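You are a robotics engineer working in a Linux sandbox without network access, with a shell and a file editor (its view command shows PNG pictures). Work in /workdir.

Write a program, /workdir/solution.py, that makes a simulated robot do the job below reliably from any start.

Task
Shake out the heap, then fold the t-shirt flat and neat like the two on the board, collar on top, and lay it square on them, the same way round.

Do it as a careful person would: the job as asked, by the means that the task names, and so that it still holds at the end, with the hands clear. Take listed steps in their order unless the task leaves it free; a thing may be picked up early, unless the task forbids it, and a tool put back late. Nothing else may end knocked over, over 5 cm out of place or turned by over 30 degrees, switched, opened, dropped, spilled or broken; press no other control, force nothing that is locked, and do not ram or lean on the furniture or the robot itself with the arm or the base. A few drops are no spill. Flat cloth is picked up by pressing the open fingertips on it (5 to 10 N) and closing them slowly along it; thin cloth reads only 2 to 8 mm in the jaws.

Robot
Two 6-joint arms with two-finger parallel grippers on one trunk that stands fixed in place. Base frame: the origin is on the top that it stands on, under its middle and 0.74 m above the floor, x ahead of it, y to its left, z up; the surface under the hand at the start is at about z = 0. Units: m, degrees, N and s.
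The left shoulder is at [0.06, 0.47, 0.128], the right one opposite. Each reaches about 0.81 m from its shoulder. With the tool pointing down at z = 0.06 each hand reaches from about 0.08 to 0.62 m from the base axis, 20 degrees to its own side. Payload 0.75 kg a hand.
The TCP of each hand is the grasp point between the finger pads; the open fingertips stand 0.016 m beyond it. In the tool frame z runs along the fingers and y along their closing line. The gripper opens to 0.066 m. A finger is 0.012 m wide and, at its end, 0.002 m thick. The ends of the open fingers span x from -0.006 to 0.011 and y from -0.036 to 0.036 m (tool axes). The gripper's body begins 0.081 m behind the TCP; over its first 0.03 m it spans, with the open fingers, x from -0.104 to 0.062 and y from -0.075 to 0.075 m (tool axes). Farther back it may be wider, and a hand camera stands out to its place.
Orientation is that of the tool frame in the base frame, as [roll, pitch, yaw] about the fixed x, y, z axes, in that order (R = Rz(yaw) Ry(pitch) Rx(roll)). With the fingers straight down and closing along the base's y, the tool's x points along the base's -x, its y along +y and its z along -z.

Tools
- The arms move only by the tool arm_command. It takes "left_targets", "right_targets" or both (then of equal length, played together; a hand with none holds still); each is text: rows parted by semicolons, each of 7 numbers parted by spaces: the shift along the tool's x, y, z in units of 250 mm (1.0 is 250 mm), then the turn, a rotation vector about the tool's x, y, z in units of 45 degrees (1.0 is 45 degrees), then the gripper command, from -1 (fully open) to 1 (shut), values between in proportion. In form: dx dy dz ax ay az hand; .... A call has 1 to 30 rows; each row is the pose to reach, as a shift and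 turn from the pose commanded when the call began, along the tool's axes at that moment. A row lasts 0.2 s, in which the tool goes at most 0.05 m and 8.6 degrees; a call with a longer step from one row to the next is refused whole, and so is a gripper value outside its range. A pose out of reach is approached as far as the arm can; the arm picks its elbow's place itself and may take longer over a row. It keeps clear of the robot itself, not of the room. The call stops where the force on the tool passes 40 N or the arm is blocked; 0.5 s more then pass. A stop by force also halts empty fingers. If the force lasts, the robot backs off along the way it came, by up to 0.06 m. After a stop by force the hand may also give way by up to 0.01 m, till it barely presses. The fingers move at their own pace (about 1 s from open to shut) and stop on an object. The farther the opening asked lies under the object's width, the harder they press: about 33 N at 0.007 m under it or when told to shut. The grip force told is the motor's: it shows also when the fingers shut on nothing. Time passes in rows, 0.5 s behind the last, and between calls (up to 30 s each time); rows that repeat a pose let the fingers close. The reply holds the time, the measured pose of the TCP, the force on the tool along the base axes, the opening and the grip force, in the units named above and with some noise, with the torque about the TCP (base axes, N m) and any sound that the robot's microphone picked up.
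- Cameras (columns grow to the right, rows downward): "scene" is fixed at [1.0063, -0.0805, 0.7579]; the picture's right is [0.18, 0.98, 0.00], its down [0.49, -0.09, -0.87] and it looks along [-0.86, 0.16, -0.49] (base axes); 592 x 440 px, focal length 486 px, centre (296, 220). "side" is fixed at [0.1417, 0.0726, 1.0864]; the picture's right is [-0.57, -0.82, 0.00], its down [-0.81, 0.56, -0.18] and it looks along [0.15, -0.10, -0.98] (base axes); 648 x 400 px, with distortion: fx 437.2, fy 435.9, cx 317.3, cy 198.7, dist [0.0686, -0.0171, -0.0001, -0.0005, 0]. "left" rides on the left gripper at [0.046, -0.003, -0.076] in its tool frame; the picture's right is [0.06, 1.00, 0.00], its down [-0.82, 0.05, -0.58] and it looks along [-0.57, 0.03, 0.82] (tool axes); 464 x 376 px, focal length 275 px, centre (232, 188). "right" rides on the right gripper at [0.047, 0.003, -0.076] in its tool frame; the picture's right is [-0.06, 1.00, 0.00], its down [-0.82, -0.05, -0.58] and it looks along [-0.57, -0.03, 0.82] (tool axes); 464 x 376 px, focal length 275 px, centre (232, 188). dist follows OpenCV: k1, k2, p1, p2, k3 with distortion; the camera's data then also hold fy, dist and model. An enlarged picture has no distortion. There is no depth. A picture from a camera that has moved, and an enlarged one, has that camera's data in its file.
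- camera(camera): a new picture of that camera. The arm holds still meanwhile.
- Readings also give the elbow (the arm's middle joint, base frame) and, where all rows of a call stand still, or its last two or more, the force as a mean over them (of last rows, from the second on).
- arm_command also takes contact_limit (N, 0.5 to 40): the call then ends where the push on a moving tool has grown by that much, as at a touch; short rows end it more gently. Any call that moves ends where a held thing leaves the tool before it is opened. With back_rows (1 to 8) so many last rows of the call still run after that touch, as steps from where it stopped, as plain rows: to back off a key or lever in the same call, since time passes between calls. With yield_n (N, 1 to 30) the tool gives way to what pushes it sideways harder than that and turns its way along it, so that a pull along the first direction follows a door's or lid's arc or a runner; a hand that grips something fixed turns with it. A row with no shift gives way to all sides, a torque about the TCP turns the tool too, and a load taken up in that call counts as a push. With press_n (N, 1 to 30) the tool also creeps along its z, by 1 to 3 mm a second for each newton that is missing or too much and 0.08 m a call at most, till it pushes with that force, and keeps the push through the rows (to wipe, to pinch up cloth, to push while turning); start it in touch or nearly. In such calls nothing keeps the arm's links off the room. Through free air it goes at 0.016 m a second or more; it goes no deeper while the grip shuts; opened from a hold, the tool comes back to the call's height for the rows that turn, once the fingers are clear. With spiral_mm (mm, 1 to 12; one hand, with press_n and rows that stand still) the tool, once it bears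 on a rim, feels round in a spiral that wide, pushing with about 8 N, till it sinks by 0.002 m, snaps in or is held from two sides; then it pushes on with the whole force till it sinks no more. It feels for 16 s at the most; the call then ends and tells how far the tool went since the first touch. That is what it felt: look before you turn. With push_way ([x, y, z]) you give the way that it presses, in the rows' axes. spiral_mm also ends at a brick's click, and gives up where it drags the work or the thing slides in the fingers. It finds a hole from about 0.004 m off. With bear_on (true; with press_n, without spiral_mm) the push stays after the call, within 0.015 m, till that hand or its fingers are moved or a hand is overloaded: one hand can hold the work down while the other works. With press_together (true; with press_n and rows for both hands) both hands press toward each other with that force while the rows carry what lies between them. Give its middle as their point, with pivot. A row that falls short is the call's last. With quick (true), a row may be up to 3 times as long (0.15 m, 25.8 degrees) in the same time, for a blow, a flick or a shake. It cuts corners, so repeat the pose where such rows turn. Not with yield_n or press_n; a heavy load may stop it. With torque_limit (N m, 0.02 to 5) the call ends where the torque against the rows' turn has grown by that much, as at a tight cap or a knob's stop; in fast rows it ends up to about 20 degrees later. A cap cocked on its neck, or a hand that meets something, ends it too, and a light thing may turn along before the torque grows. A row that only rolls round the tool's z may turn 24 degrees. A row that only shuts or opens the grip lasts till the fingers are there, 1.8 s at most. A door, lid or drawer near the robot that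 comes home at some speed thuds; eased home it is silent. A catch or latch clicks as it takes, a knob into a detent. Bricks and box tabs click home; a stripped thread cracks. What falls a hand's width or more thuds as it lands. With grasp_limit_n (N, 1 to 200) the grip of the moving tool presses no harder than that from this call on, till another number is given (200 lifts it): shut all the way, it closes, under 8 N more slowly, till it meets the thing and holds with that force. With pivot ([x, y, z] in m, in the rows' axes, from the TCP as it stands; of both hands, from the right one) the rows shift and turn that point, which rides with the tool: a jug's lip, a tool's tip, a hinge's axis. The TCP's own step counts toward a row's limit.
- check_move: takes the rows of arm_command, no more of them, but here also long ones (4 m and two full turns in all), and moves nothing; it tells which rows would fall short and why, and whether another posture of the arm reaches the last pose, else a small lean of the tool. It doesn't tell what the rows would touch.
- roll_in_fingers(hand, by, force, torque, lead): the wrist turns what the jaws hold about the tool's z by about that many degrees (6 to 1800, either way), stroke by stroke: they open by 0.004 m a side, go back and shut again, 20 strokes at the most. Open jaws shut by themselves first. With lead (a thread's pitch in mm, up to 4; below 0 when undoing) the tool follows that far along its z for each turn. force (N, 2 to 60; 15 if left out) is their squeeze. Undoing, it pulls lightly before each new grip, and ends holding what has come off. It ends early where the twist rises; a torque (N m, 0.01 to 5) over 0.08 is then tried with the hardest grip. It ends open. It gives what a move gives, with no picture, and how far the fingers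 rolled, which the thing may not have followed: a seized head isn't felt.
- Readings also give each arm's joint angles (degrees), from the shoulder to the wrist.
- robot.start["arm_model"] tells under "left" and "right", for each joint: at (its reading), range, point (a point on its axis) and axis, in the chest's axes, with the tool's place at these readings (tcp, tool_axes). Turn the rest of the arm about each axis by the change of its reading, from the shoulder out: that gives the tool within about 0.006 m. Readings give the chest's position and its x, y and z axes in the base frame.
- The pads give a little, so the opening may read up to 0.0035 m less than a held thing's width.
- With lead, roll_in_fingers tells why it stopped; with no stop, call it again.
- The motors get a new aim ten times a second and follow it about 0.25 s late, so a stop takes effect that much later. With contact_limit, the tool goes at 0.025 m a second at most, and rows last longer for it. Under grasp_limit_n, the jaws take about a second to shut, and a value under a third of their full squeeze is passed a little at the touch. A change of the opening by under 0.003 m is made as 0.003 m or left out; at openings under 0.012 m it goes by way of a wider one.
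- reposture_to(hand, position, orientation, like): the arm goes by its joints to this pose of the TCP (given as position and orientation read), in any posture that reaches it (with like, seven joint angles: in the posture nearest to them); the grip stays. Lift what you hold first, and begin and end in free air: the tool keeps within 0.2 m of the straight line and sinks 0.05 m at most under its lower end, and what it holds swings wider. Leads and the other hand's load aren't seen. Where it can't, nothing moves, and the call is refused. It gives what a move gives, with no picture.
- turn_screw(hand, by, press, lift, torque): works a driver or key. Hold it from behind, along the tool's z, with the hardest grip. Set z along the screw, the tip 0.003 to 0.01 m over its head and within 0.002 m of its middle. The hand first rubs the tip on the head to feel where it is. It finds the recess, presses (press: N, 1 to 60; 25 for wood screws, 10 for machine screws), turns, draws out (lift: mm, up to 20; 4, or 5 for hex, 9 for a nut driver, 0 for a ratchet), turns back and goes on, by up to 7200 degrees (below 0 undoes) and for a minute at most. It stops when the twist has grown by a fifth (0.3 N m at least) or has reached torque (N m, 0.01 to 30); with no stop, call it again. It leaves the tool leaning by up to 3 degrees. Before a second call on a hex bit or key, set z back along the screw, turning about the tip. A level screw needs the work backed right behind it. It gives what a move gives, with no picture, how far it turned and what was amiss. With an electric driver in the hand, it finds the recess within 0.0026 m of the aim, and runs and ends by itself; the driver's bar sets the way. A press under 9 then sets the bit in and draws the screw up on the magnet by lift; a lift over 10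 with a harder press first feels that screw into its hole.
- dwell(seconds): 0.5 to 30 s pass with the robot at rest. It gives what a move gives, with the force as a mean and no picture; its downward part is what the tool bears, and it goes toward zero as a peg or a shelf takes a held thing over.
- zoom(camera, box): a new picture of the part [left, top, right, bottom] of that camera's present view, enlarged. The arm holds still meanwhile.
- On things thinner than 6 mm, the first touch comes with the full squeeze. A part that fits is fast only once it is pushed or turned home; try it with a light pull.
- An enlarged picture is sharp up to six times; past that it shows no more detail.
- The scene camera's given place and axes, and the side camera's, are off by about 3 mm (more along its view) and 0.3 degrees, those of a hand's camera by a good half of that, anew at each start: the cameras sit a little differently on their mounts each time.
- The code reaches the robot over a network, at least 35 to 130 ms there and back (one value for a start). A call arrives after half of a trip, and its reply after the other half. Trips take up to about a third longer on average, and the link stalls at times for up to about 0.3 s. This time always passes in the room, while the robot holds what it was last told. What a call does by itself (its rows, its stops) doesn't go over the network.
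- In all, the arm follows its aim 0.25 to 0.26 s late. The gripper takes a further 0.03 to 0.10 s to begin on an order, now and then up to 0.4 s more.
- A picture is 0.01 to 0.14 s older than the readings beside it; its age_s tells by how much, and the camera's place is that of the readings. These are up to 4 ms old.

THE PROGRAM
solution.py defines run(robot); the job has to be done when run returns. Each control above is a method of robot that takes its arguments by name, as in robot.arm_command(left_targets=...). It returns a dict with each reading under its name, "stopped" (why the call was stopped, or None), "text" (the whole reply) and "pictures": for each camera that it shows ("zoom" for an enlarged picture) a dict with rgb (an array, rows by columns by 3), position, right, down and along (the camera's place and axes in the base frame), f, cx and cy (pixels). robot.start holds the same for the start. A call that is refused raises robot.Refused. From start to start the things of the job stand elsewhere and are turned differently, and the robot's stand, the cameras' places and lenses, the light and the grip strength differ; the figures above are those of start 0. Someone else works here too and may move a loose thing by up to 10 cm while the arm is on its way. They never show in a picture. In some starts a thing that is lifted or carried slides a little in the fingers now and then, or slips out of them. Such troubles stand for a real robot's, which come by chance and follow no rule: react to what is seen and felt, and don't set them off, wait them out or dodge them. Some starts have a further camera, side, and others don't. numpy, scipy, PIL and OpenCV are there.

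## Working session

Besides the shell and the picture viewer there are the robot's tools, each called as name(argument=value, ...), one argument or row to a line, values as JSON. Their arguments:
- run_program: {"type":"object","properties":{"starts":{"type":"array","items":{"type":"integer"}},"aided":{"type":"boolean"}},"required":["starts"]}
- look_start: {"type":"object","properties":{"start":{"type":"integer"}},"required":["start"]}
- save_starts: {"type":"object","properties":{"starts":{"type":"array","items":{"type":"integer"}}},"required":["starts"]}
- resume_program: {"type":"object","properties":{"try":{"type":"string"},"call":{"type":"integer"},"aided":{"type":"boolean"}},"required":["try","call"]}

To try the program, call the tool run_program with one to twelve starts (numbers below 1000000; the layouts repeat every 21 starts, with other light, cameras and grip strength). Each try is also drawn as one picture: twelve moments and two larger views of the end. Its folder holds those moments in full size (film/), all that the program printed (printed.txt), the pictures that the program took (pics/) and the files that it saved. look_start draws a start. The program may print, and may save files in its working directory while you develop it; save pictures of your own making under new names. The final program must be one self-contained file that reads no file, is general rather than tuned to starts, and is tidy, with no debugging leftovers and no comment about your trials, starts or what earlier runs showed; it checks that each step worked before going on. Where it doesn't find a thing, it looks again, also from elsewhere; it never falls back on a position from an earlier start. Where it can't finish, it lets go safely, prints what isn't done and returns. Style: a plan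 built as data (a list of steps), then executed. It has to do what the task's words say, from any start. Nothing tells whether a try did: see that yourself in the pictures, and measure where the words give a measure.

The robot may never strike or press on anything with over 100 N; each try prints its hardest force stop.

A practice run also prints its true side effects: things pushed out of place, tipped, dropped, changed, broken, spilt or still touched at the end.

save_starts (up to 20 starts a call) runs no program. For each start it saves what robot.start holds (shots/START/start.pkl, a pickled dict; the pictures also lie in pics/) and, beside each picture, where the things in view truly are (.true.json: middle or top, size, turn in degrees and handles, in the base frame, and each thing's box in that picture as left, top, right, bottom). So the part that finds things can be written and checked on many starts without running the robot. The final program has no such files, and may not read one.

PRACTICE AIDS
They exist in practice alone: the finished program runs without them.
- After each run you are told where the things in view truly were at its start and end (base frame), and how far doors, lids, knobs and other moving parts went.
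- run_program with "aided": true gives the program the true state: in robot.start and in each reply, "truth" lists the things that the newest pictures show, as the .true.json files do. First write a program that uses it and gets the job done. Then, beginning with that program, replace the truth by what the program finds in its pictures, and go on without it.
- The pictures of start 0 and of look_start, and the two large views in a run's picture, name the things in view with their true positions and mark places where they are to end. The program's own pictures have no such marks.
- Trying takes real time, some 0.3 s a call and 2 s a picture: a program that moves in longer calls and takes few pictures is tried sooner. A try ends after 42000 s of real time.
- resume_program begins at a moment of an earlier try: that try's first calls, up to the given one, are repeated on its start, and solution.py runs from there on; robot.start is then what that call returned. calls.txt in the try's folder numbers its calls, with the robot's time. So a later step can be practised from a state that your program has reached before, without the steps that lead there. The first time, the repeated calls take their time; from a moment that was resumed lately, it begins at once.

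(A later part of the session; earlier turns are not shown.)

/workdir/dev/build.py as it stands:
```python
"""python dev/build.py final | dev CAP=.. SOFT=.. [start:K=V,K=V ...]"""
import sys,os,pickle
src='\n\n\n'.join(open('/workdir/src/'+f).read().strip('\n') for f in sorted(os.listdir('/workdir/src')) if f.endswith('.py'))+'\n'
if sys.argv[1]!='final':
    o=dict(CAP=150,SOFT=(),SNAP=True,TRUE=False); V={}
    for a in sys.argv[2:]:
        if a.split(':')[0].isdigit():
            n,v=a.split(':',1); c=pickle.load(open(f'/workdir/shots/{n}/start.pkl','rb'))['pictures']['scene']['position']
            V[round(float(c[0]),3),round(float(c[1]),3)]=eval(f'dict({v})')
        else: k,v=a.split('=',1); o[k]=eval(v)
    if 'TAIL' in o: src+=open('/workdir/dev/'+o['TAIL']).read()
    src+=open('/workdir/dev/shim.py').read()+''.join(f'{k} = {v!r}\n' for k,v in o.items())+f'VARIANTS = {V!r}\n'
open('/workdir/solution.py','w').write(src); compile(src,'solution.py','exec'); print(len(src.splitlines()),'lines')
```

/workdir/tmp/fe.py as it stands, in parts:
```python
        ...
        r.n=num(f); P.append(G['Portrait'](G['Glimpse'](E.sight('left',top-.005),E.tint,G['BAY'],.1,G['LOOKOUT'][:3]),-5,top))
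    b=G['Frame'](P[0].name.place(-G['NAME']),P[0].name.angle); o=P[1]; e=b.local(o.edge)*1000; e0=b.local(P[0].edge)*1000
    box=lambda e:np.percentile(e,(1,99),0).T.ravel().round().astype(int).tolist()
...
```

run_program(
  starts=[367,368,369,370,371,372,373,374,375,376,377,378],
  aided=false,
)

```text
start 367: the program ran to its end; ended at 456 s after 255 calls; force stops 0; side effects: none; picture: runs/034_start367/film.png
truly, at the start (base frame, m): junior t-shirt middle [-0.041, -0.155, 0.035], its own corners (two of the hem, then the upper outer ends) [[0.019, -0.101, 0.002], [-0.022, -0.167, 0.001], [-0.123, -0.097, 0.001], [0.053, -0.164, 0.003]], the middle of its top edge [-0.144, -0.182, 0.002], 17% lying open; shirt tub middle [0.382, -0.238, 0.045], turned 52.0 degrees
truly, at the end (base frame, m): junior t-shirt middle [-0.312, 0.203, 0.06], its own corners (two of the hem, then the upper outer ends) [[-0.223, 0.295, 0.052], [-0.255, 0.178, 0.066], [-0.331, 0.227, 0.058], [-0.237, 0.205, 0.052]], the middle of its top edge [-0.182, 0.243, 0.04], 30% lying open; shirt tub middle [0.382, -0.238, 0.045], turned 52.0 degrees
0 s: look the table over
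1 s: make room
1 s: shake out the heap
40 s: spread the shirt
Could not spread the shirt: a move was stopped: stopped in row 3 (right hand): the arm was blocked (forearm on the robot's body); the commanded pose is now the measured one.
187 s: shake out the heap
Could not shake out the heap: a move was stopped: stopped in row 3 (right hand): the arm was blocked (forearm on the robot's body); the commanded pose is now the measured one.
188 s: shake out the heap
Could not shake out the heap: a move was stopped: stopped in row 3 (right hand): the arm was blocked (forearm on the robot's body); the commanded pose is now the measured one.
189 s: shake out the heap
Could not shake out the heap: a move was stopped: stopped in row 3 (right hand): the arm was blocked; the commanded pose is now the measured one.
190 s: shake out the heap
224 s: spread the shirt
295 s: fold the shirt across
315 s: check the cross fold
319 s: fetch the board
374 s: fold the sides under on the pile
414 s: check the shirt on the pile
417 s: put the board back
Done.

start 368: the program ran to its end; ended at 393 s after 215 calls; force stops 0; side effects: none; picture: runs/034_start368/film.png
truly, at the start (base frame, m): junior t-shirt middle [-0.041, -0.155, 0.035], its own corners (two of the hem, then the upper outer ends) [[0.019, -0.101, 0.002], [-0.022, -0.167, 0.001], [-0.123, -0.097, 0.001], [0.053, -0.164, 0.003]], the middle of its top edge [-0.144, -0.182, 0.002], 17% lying open; shirt tub middle [0.349, -0.273, 0.045], turned 48.0 degrees
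truly, at the end (base frame, m): junior t-shirt middle [-0.352, 0.147, 0.061], its own corners (two of the hem, then the upper outer ends) [[-0.26, 0.206, 0.052], [-0.292, 0.099, 0.066], [-0.359, 0.182, 0.059], [-0.305, 0.142, 0.051]], the middle of its top edge [-0.229, 0.198, 0.063], 29% lying open; shirt tub middle [0.349, -0.273, 0.045], turned 48.0 degrees
0 s: look the table over
1 s: make room
1 s: shake out the heap
35 s: spread the shirt
209 s: fold the shirt across
229 s: check the cross fold
232 s: fetch the board
287 s: fold the sides under on the pile
332 s: check the shirt on the pile
334 s: put the board back
Done.

start 369: the program ran to its end; ended at 322 s after 181 calls; force stops 0; side effects: none; picture: runs/034_start369/film.png
truly, at the start (base frame, m): junior t-shirt middle [-0.041, -0.155, 0.035], its own corners (two of the hem, then the upper outer ends) [[0.019, -0.101, 0.002], [-0.022, -0.167, 0.001], [-0.123, -0.097, 0.001], [0.053, -0.164, 0.003]], the middle of its top edge [-0.144, -0.182, 0.002], 17% lying open; shirt tub middle [0.362, -0.221, 0.045], turned 54.0 degrees
truly, at the end (base frame, m): junior t-shirt middle [-0.289, 0.221, 0.061], its own corners (two of the hem, then the upper outer ends) [[-0.217, 0.249, 0.054], [-0.205, 0.182, 0.06], [-0.263, 0.258, 0.065], [-0.251, 0.196, 0.056]], the middle of its top edge [-0.155, 0.25, 0.045], 30% lying open; shirt tub middle [0.362, -0.221, 0.045], turned 54.0 degrees
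0 s: look the table over
1 s: make room
1 s: shake out the heap
30 s: spread the shirt
162 s: fold the shirt across
182 s: check the cross fold
185 s: fetch the board
240 s: fold the sides under on the pile
281 s: check the shirt on the pile
284 s: put the board back
Done.

start 370: the program ran to its end; ended at 407 s after 248 calls; force stops 0; side effects: none; picture: runs/034_start370/film.png
truly, at the start (base frame, m): junior t-shirt middle [0.027, -0.199, 0.035], its own corners (two of the hem, then the upper outer ends) [[-0.033, -0.253, 0.002], [0.008, -0.186, 0.001], [0.109, -0.256, 0.001], [-0.067, -0.19, 0.003]], the middle of its top edge [0.13, -0.172, 0.002], 17% lying open; shirt tub middle [0.421, -0.289, 0.045], turned 22.0 degrees
truly, at the end (base frame, m): junior t-shirt middle [-0.272, 0.075, 0.062], its own corners (two of the hem, then the upper outer ends) [[-0.22, 0.156, 0.052], [-0.179, 0.12, 0.052], [-0.292, 0.077, 0.065], [-0.226, 0.103, 0.053]], the middle of its top edge [-0.192, 0.182, 0.052], 29% lying open; shirt tub middle [0.421, -0.289, 0.045], turned 22.0 degrees
0 s: look the table over
1 s: make room
1 s: shake out the heap
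28 s: spread the shirt
125 s: fold the shirt across
144 s: check the cross fold
148 s: fetch the board
236 s: fold the sides under on the pile
275 s: check the shirt on the pile
278 s: put the board back
Done.

start 371: the program ran to its end; ended at 445 s after 246 calls; force stops 0; side effects: none; picture: runs/034_start371/film.png
truly, at the start (base frame, m): junior t-shirt middle [0.027, -0.199, 0.035], its own corners (two of the hem, then the upper outer ends) [[-0.033, -0.253, 0.002], [0.008, -0.186, 0.001], [0.109, -0.256, 0.001], [-0.067, -0.19, 0.003]], the middle of its top edge [0.13, -0.172, 0.002], 17% lying open; shirt tub middle [0.495, -0.285, 0.045], turned 54.0 degrees
truly, at the end (base frame, m): junior t-shirt middle [-0.235, 0.155, 0.061], its own corners (two of the hem, then the upper outer ends) [[-0.179, 0.258, 0.052], [-0.158, 0.194, 0.058], [-0.26, 0.185, 0.06], [-0.163, 0.159, 0.053]], the middle of its top edge [-0.141, 0.245, 0.045], 29% lying open; shirt tub middle [0.495, -0.285, 0.045], turned 54.0 degrees
0 s: look the table over
1 s: make room
1 s: shake out the heap
37 s: spread the shirt
228 s: fold the shirt across
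246 s: check the cross fold
250 s: fetch the board
329 s: fold the sides under on the pile
372 s: check the shirt on the pile
375 s: put the board back
Done.

start 372: the program ran to its end; ended at 396 s after 232 calls; force stops 0; side effects: none; picture: runs/034_start372/film.png
truly, at the start (base frame, m): junior t-shirt middle [0.027, -0.199, 0.035], its own corners (two of the hem, then the upper outer ends) [[-0.033, -0.253, 0.002], [0.008, -0.186, 0.001], [0.109, -0.256, 0.001], [-0.067, -0.19, 0.003]], the middle of its top edge [0.13, -0.172, 0.002], 17% lying open; shirt tub middle [0.475, -0.32, 0.045], turned 38.0 degrees
truly, at the end (base frame, m): junior t-shirt middle [-0.206, 0.115, 0.063], its own corners (two of the hem, then the upper outer ends) [[-0.129, 0.171, 0.052], [-0.077, 0.153, 0.052], [-0.214, 0.157, 0.068], [-0.167, 0.121, 0.052]], the middle of its top edge [-0.11, 0.183, 0.057], 27% lying open; shirt tub middle [0.475, -0.32, 0.045], turned 38.0 degrees
0 s: look the table over
1 s: make room
1 s: shake out the heap
35 s: spread the shirt
84 s: fold the shirt across
103 s: check the cross fold
Could not check the cross fold: the shirt is not doubled square.
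106 s: shake out the heap
137 s: spread the shirt
182 s: fold the shirt across
200 s: check the cross fold
204 s: fetch the board
271 s: fold the sides under on the pile
316 s: check the shirt on the pile
318 s: put the board back
Done.

start 373: the program ran to its end; ended at 408 s after 238 calls; force stops 0; side effects: none; picture: runs/034_start373/film.png
truly, at the start (base frame, m): junior t-shirt middle [-0.041, -0.155, 0.035], its own corners (two of the hem, then the upper outer ends) [[0.019, -0.101, 0.002], [-0.022, -0.167, 0.001], [-0.123, -0.097, 0.001], [0.053, -0.164, 0.003]], the middle of its top edge [-0.144, -0.182, 0.002], 17% lying open; shirt tub middle [0.395, -0.258, 0.045], turned 40.0 degrees
truly, at the end (base frame, m): junior t-shirt middle [-0.283, 0.217, 0.062], its own corners (two of the hem, then the upper outer ends) [[-0.253, 0.325, 0.052], [-0.214, 0.285, 0.052], [-0.304, 0.252, 0.06], [-0.235, 0.243, 0.051]], the middle of its top edge [-0.223, 0.324, 0.055], 29% lying open; shirt tub middle [0.395, -0.258, 0.045], turned 40.0 degrees
0 s: look the table over
1 s: make room
1 s: shake out the heap
34 s: spread the shirt
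141 s: fold the shirt across
160 s: check the cross fold
163 s: fetch the board
277 s: fold the sides under on the pile
316 s: check the shirt on the pile
318 s: put the board back
Done.

start 374: the program ran to its end; ended at 333 s after 199 calls; force stops 0; side effects: none; picture: runs/034_start374/film.png
truly, at the start (base frame, m): junior t-shirt middle [-0.041, -0.155, 0.035], its own corners (two of the hem, then the upper outer ends) [[0.019, -0.101, 0.002], [-0.022, -0.167, 0.001], [-0.123, -0.097, 0.001], [0.053, -0.164, 0.003]], the middle of its top edge [-0.144, -0.182, 0.002], 17% lying open; shirt tub middle [0.364, -0.245, 0.045], turned 47.0 degrees
truly, at the end (base frame, m): junior t-shirt middle [-0.373, 0.175, 0.06], its own corners (two of the hem, then the upper outer ends) [[-0.292, 0.247, 0.052], [-0.244, 0.215, 0.053], [-0.374, 0.221, 0.06], [-0.336, 0.163, 0.051]], the middle of its top edge [-0.288, 0.256, 0.059], 29% lying open; shirt tub middle [0.364, -0.245, 0.045], turned 47.0 degrees
0 s: look the table over
1 s: make room
1 s: shake out the heap
31 s: spread the shirt
126 s: fold the shirt across
145 s: check the cross fold
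148 s: fetch the board
216 s: fold the sides under on the pile
258 s: check the shirt on the pile
261 s: put the board back
Done.

start 375: the program ran to its end; ended at 582 s after 325 calls; force stops 0; side effects: none; picture: runs/034_start375/film.png
truly, at the start (base frame, m): junior t-shirt middle [-0.041, -0.155, 0.035], its own corners (two of the hem, then the upper outer ends) [[0.019, -0.101, 0.002], [-0.022, -0.167, 0.001], [-0.123, -0.097, 0.001], [0.053, -0.164, 0.003]], the middle of its top edge [-0.144, -0.182, 0.002], 17% lying open; shirt tub middle [0.341, -0.228, 0.045], turned 42.0 degrees
truly, at the end (base frame, m): junior t-shirt middle [-0.273, 0.197, 0.061], its own corners (two of the hem, then the upper outer ends) [[-0.191, 0.269, 0.055], [-0.144, 0.23, 0.052], [-0.26, 0.223, 0.069], [-0.253, 0.193, 0.051]], the middle of its top edge [-0.2, 0.287, 0.062], 29% lying open; shirt tub middle [0.344, -0.233, 0.045], turned 40.0 degrees
0 s: look the table over
1 s: make room
1 s: shake out the heap
30 s: spread the shirt
362 s: fold the shirt across
382 s: check the cross fold
385 s: fetch the board
461 s: fold the sides under on the pile
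506 s: check the shirt on the pile
508 s: put the board back
Done.

start 376: the program ran to its end; ended at 731 s after 433 calls; force stops 0; side effects: none; picture: runs/034_start376/film.png
truly, at the start (base frame, m): junior t-shirt middle [-0.041, -0.155, 0.035], its own corners (two of the hem, then the upper outer ends) [[0.019, -0.101, 0.002], [-0.022, -0.167, 0.001], [-0.123, -0.097, 0.001], [0.053, -0.164, 0.003]], the middle of its top edge [-0.144, -0.182, 0.002], 17% lying open; shirt tub middle [0.34, -0.235, 0.045], turned 37.0 degrees
truly, at the end (base frame, m): junior t-shirt middle [-0.327, 0.193, 0.061], its own corners (two of the hem, then the upper outer ends) [[-0.24, 0.301, 0.045], [-0.238, 0.219, 0.052], [-0.326, 0.231, 0.06], [-0.292, 0.185, 0.058]], the middle of its top edge [-0.242, 0.251, 0.06], 29% lying open; shirt tub middle [0.34, -0.235, 0.045], turned 37.0 degrees
0 s: look the table over
1 s: make room
1 s: shake out the heap
38 s: spread the shirt
211 s: fold the shirt across
227 s: check the cross fold
230 s: fetch the board
303 s: fold the sides under on the pile
347 s: check the shirt on the pile
Could not check the shirt on the pile: the shirt lies off the middle.
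349 s: make room
410 s: shake out the heap
445 s: spread the shirt
483 s: fold the shirt across
498 s: check the cross fold
502 s: fetch the board
575 s: fold the sides under on the pile
619 s: check the shirt on the pile
622 s: put the board back
Done.

start 377: the program ran to its end; ended at 333 s after 180 calls; force stops 0; side effects: none; picture: runs/034_start377/film.png
truly, at the start (base frame, m): junior t-shirt middle [-0.041, -0.155, 0.035], its own corners (two of the hem, then the upper outer ends) [[0.019, -0.101, 0.002], [-0.022, -0.167, 0.001], [-0.123, -0.097, 0.001], [0.053, -0.164, 0.003]], the middle of its top edge [-0.144, -0.182, 0.002], 17% lying open; shirt tub middle [0.368, -0.259, 0.045], turned 44.0 degrees
truly, at the end (base frame, m): junior t-shirt middle [-0.309, 0.223, 0.062], its own corners (two of the hem, then the upper outer ends) [[-0.208, 0.189, 0.052], [-0.179, 0.141, 0.051], [-0.285, 0.236, 0.065], [-0.311, 0.187, 0.052]], the middle of its top edge [-0.199, 0.238, 0.063], 28% lying open; shirt tub middle [0.368, -0.259, 0.045], turned 44.0 degrees
0 s: look the table over
1 s: make room
1 s: shake out the heap
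34 s: spread the shirt
140 s: fold the shirt across
160 s: check the cross fold
163 s: fetch the board
220 s: fold the sides under on the pile
Could not fold the sides under on the pile: not all the layers were caught.
241 s: fold the sides under on the pile
290 s: check the shirt on the pile
293 s: put the board back
Done.

start 378: the program ran to its end; ended at 326 s after 191 calls; force stops 0; side effects: none; picture: runs/034_start378/film.png
truly, at the start (base frame, m): junior t-shirt middle [-0.008, -0.164, 0.035], its own corners (two of the hem, then the upper outer ends) [[-0.068, -0.217, 0.002], [-0.027, -0.151, 0.001], [0.073, -0.221, 0.001], [-0.102, -0.155, 0.003]], the middle of its top edge [0.094, -0.136, 0.002], 17% lying open; shirt tub middle [0.428, -0.277, 0.045], turned 36.0 degrees
truly, at the end (base frame, m): junior t-shirt middle [-0.303, 0.128, 0.061], its own corners (two of the hem, then the upper outer ends) [[-0.197, 0.178, 0.052], [-0.212, 0.16, 0.054], [-0.317, 0.158, 0.066], [-0.278, 0.1, 0.051]], the middle of its top edge [-0.203, 0.189, 0.065], 28% lying open; shirt tub middle [0.428, -0.277, 0.045], turned 36.0 degrees
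0 s: look the table over
1 s: make room
1 s: shake out the heap
34 s: spread the shirt
112 s: fold the shirt across
132 s: check the cross fold
135 s: fetch the board
203 s: fold the sides under on the pile
246 s: check the shirt on the pile
249 s: put the board back
Done.
```

```bash
cd /workdir; python dev/build.py final; cmp solution.py hist/final_v15.py && echo "final = v15, no cap"; grep -c "TimeUp\|_T0\|open(" solution.py; tail -4 solution.py
cd tmp; sed -i "s/b=G\['Frame'\](P\[0\].name.place(-G\['NAME'\]),P\[0\].name.angle)/b=G['Frame'](P[0].name.place(-G['NAME']),P[0].name.angle-G['NAME_SLANT'])/" fe.py; timeout 200 python fe.py 034 367 368 369 370 371 372 373 374 375 376 377 378
```

```text
1607 lines
final = v15, no cap
2
            index = index if isinstance(trouble, Miss) else steps.index(fallback)
    job.withdraw()
    undone = [name for name, step, *_ in PLAN[index:] if step is not Job.put_back or job.board.is_away()]
    print(f"Not done: {', '.join(undone)}." if undone else 'Done.')
367 below [-109, 108, -120, 122] new [-116, 112, -129, 136] off [-3, 25] turn 0 shrink -2.4 bow -0.9 mottle 0.015
368 below [-109, 106, -121, 121] new [-106, 110, -132, 126] off [4, 5] turn -1 shrink -2.4 bow -0.0 mottle 0.017
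369 below [-104, 108, -120, 122] new [-107, 113, -126, 138] off [-1, 27] turn -2 shrink -1.8 bow -0.7 mottle 0.020
370 below [-107, 118, -125, 133] new [-123, 108, -133, 132] off [-13, 5] turn 0 shrink -3.2 bow 3.1 mottle 0.026
371 below [-108, 108, -121, 120] new [-100, 109, -126, 134] off [-2, 20] turn -0 shrink -1.3 bow -1.4 mottle 0.014
372 below [-109, 114, -122, 125] new [-118, 110, -124, 125] off [-5, 16] turn -4 shrink -4.9 bow -3.0 mottle 0.019
373 below [-106, 107, -117, 119] new [-112, 111, -124, 125] off [0, 20] turn -3 shrink -1.7 bow 0.8 mottle 0.021
374 below [-105, 110, -122, 120] new [-116, 109, -121, 122] off [-8, 7] turn 0 shrink 0.5 bow -0.0 mottle 0.015
375 below [-109, 106, -120, 120] new [-100, 120, -130, 115] off [-5, 7] turn 6 shrink -2.7 bow -2.4 mottle 0.019
376 below [-106, 108, -120, 117] new [-116, 107, -121, 122] off [-7, -2] turn 4 shrink -2.0 bow -2.3 mottle 0.014
377 below [-105, 109, -120, 120] new [-102, 117, -122, 126] off [-14, 5] turn 7 shrink -0.8 bow -1.6 mottle 0.020
378 below [-106, 103, -119, 116] new [-105, 102, -117, 117] off [-10, 8] turn 4 shrink 0.8 bow -2.2 mottle 0.016
```

View /workdir/tmp/o.png

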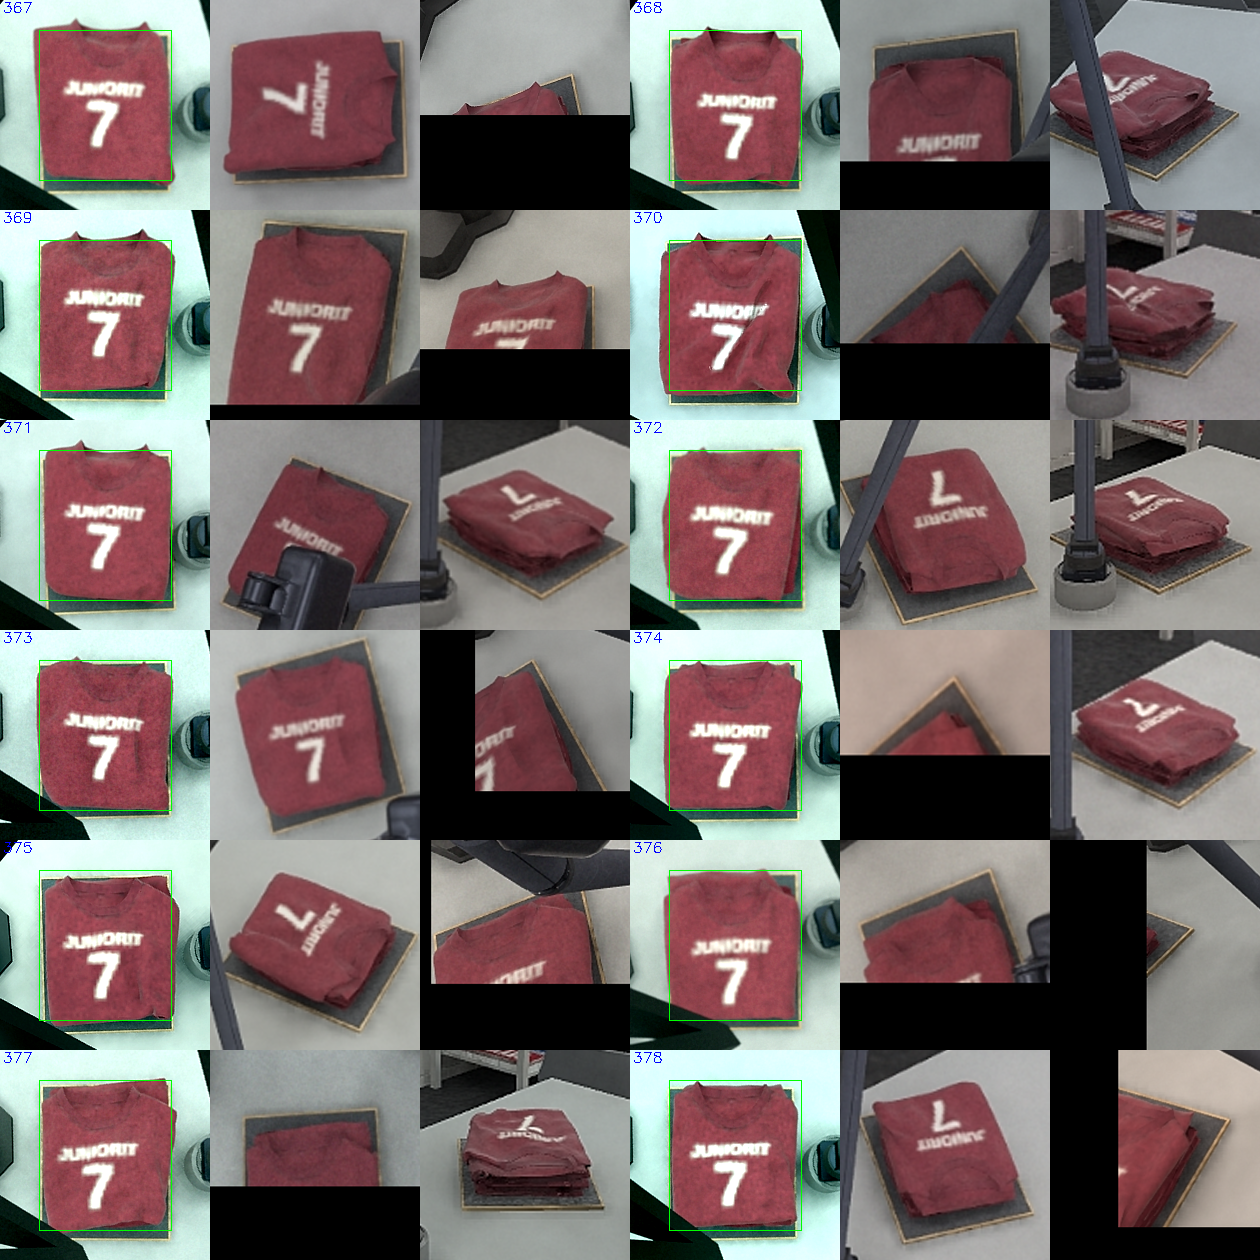

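```bash
cd /workdir; grep -n "open(\|TimeUp\|import " solution.py; grep -n -i "trial\|\bstart [0-9]\|debug\|TODO\|earlier run" solution.py; python -B -c "import solution; print(callable(solution.run), len(solution.PLAN))"; cd tmp; PX=400 N=3 timeout 100 python fe.py 034 370 375
```

```text
6:import contextlib
7:import functools
8:import itertools
10:import cv2
11:import numpy as np
12:from scipy import ndimage, optimize
13:from scipy.spatial.transform import Rotation
650:    def is_open(self):
1420:            self.shirt = next((fit for fit in fits if fit.is_open() and abs(wrap(fit.angle + 30)) < 85), None)
291:    trials = poses[1:, None] + SHIFTS
292:    trials[abs(trials[..., LEAN]) < 6, LEAN] = 0
293:    lack = np.clip(margin + 0.003 - gaps(trials.reshape(-1, 7), np.repeat(rivals[1:], len(SHIFTS), 0)), 0, 0.06)
294:    costs = 2000 * lack.reshape(len(trials), -1) + distance(SHIFTS, 0) / 50
296:        trials[-1], costs[-1] = poses[-1], 1000 * distance(SHIFTS, 0)
303:        poses[i + 1], onward = trials[i, best], changes[best]
True 10
370 below [-107, 118, -125, 133] new [-123, 108, -133, 132] off [-13, 5] turn 0 shrink -3.2 bow 3.1 mottle 0.026
375 below [-109, 106, -120, 120] new [-100, 120, -130, 115] off [-5, 7] turn 6 shrink -2.7 bow -2.4 mottle 0.019
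```

View /workdir/tmp/o.png

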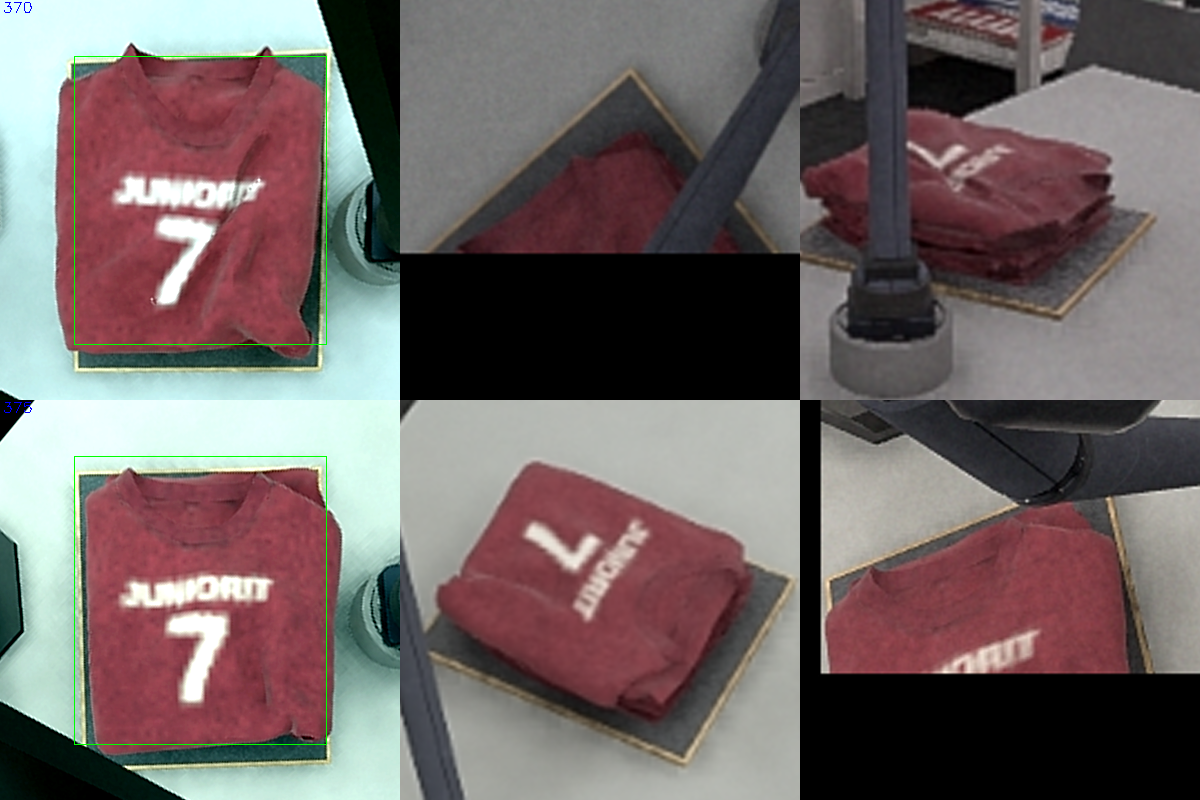

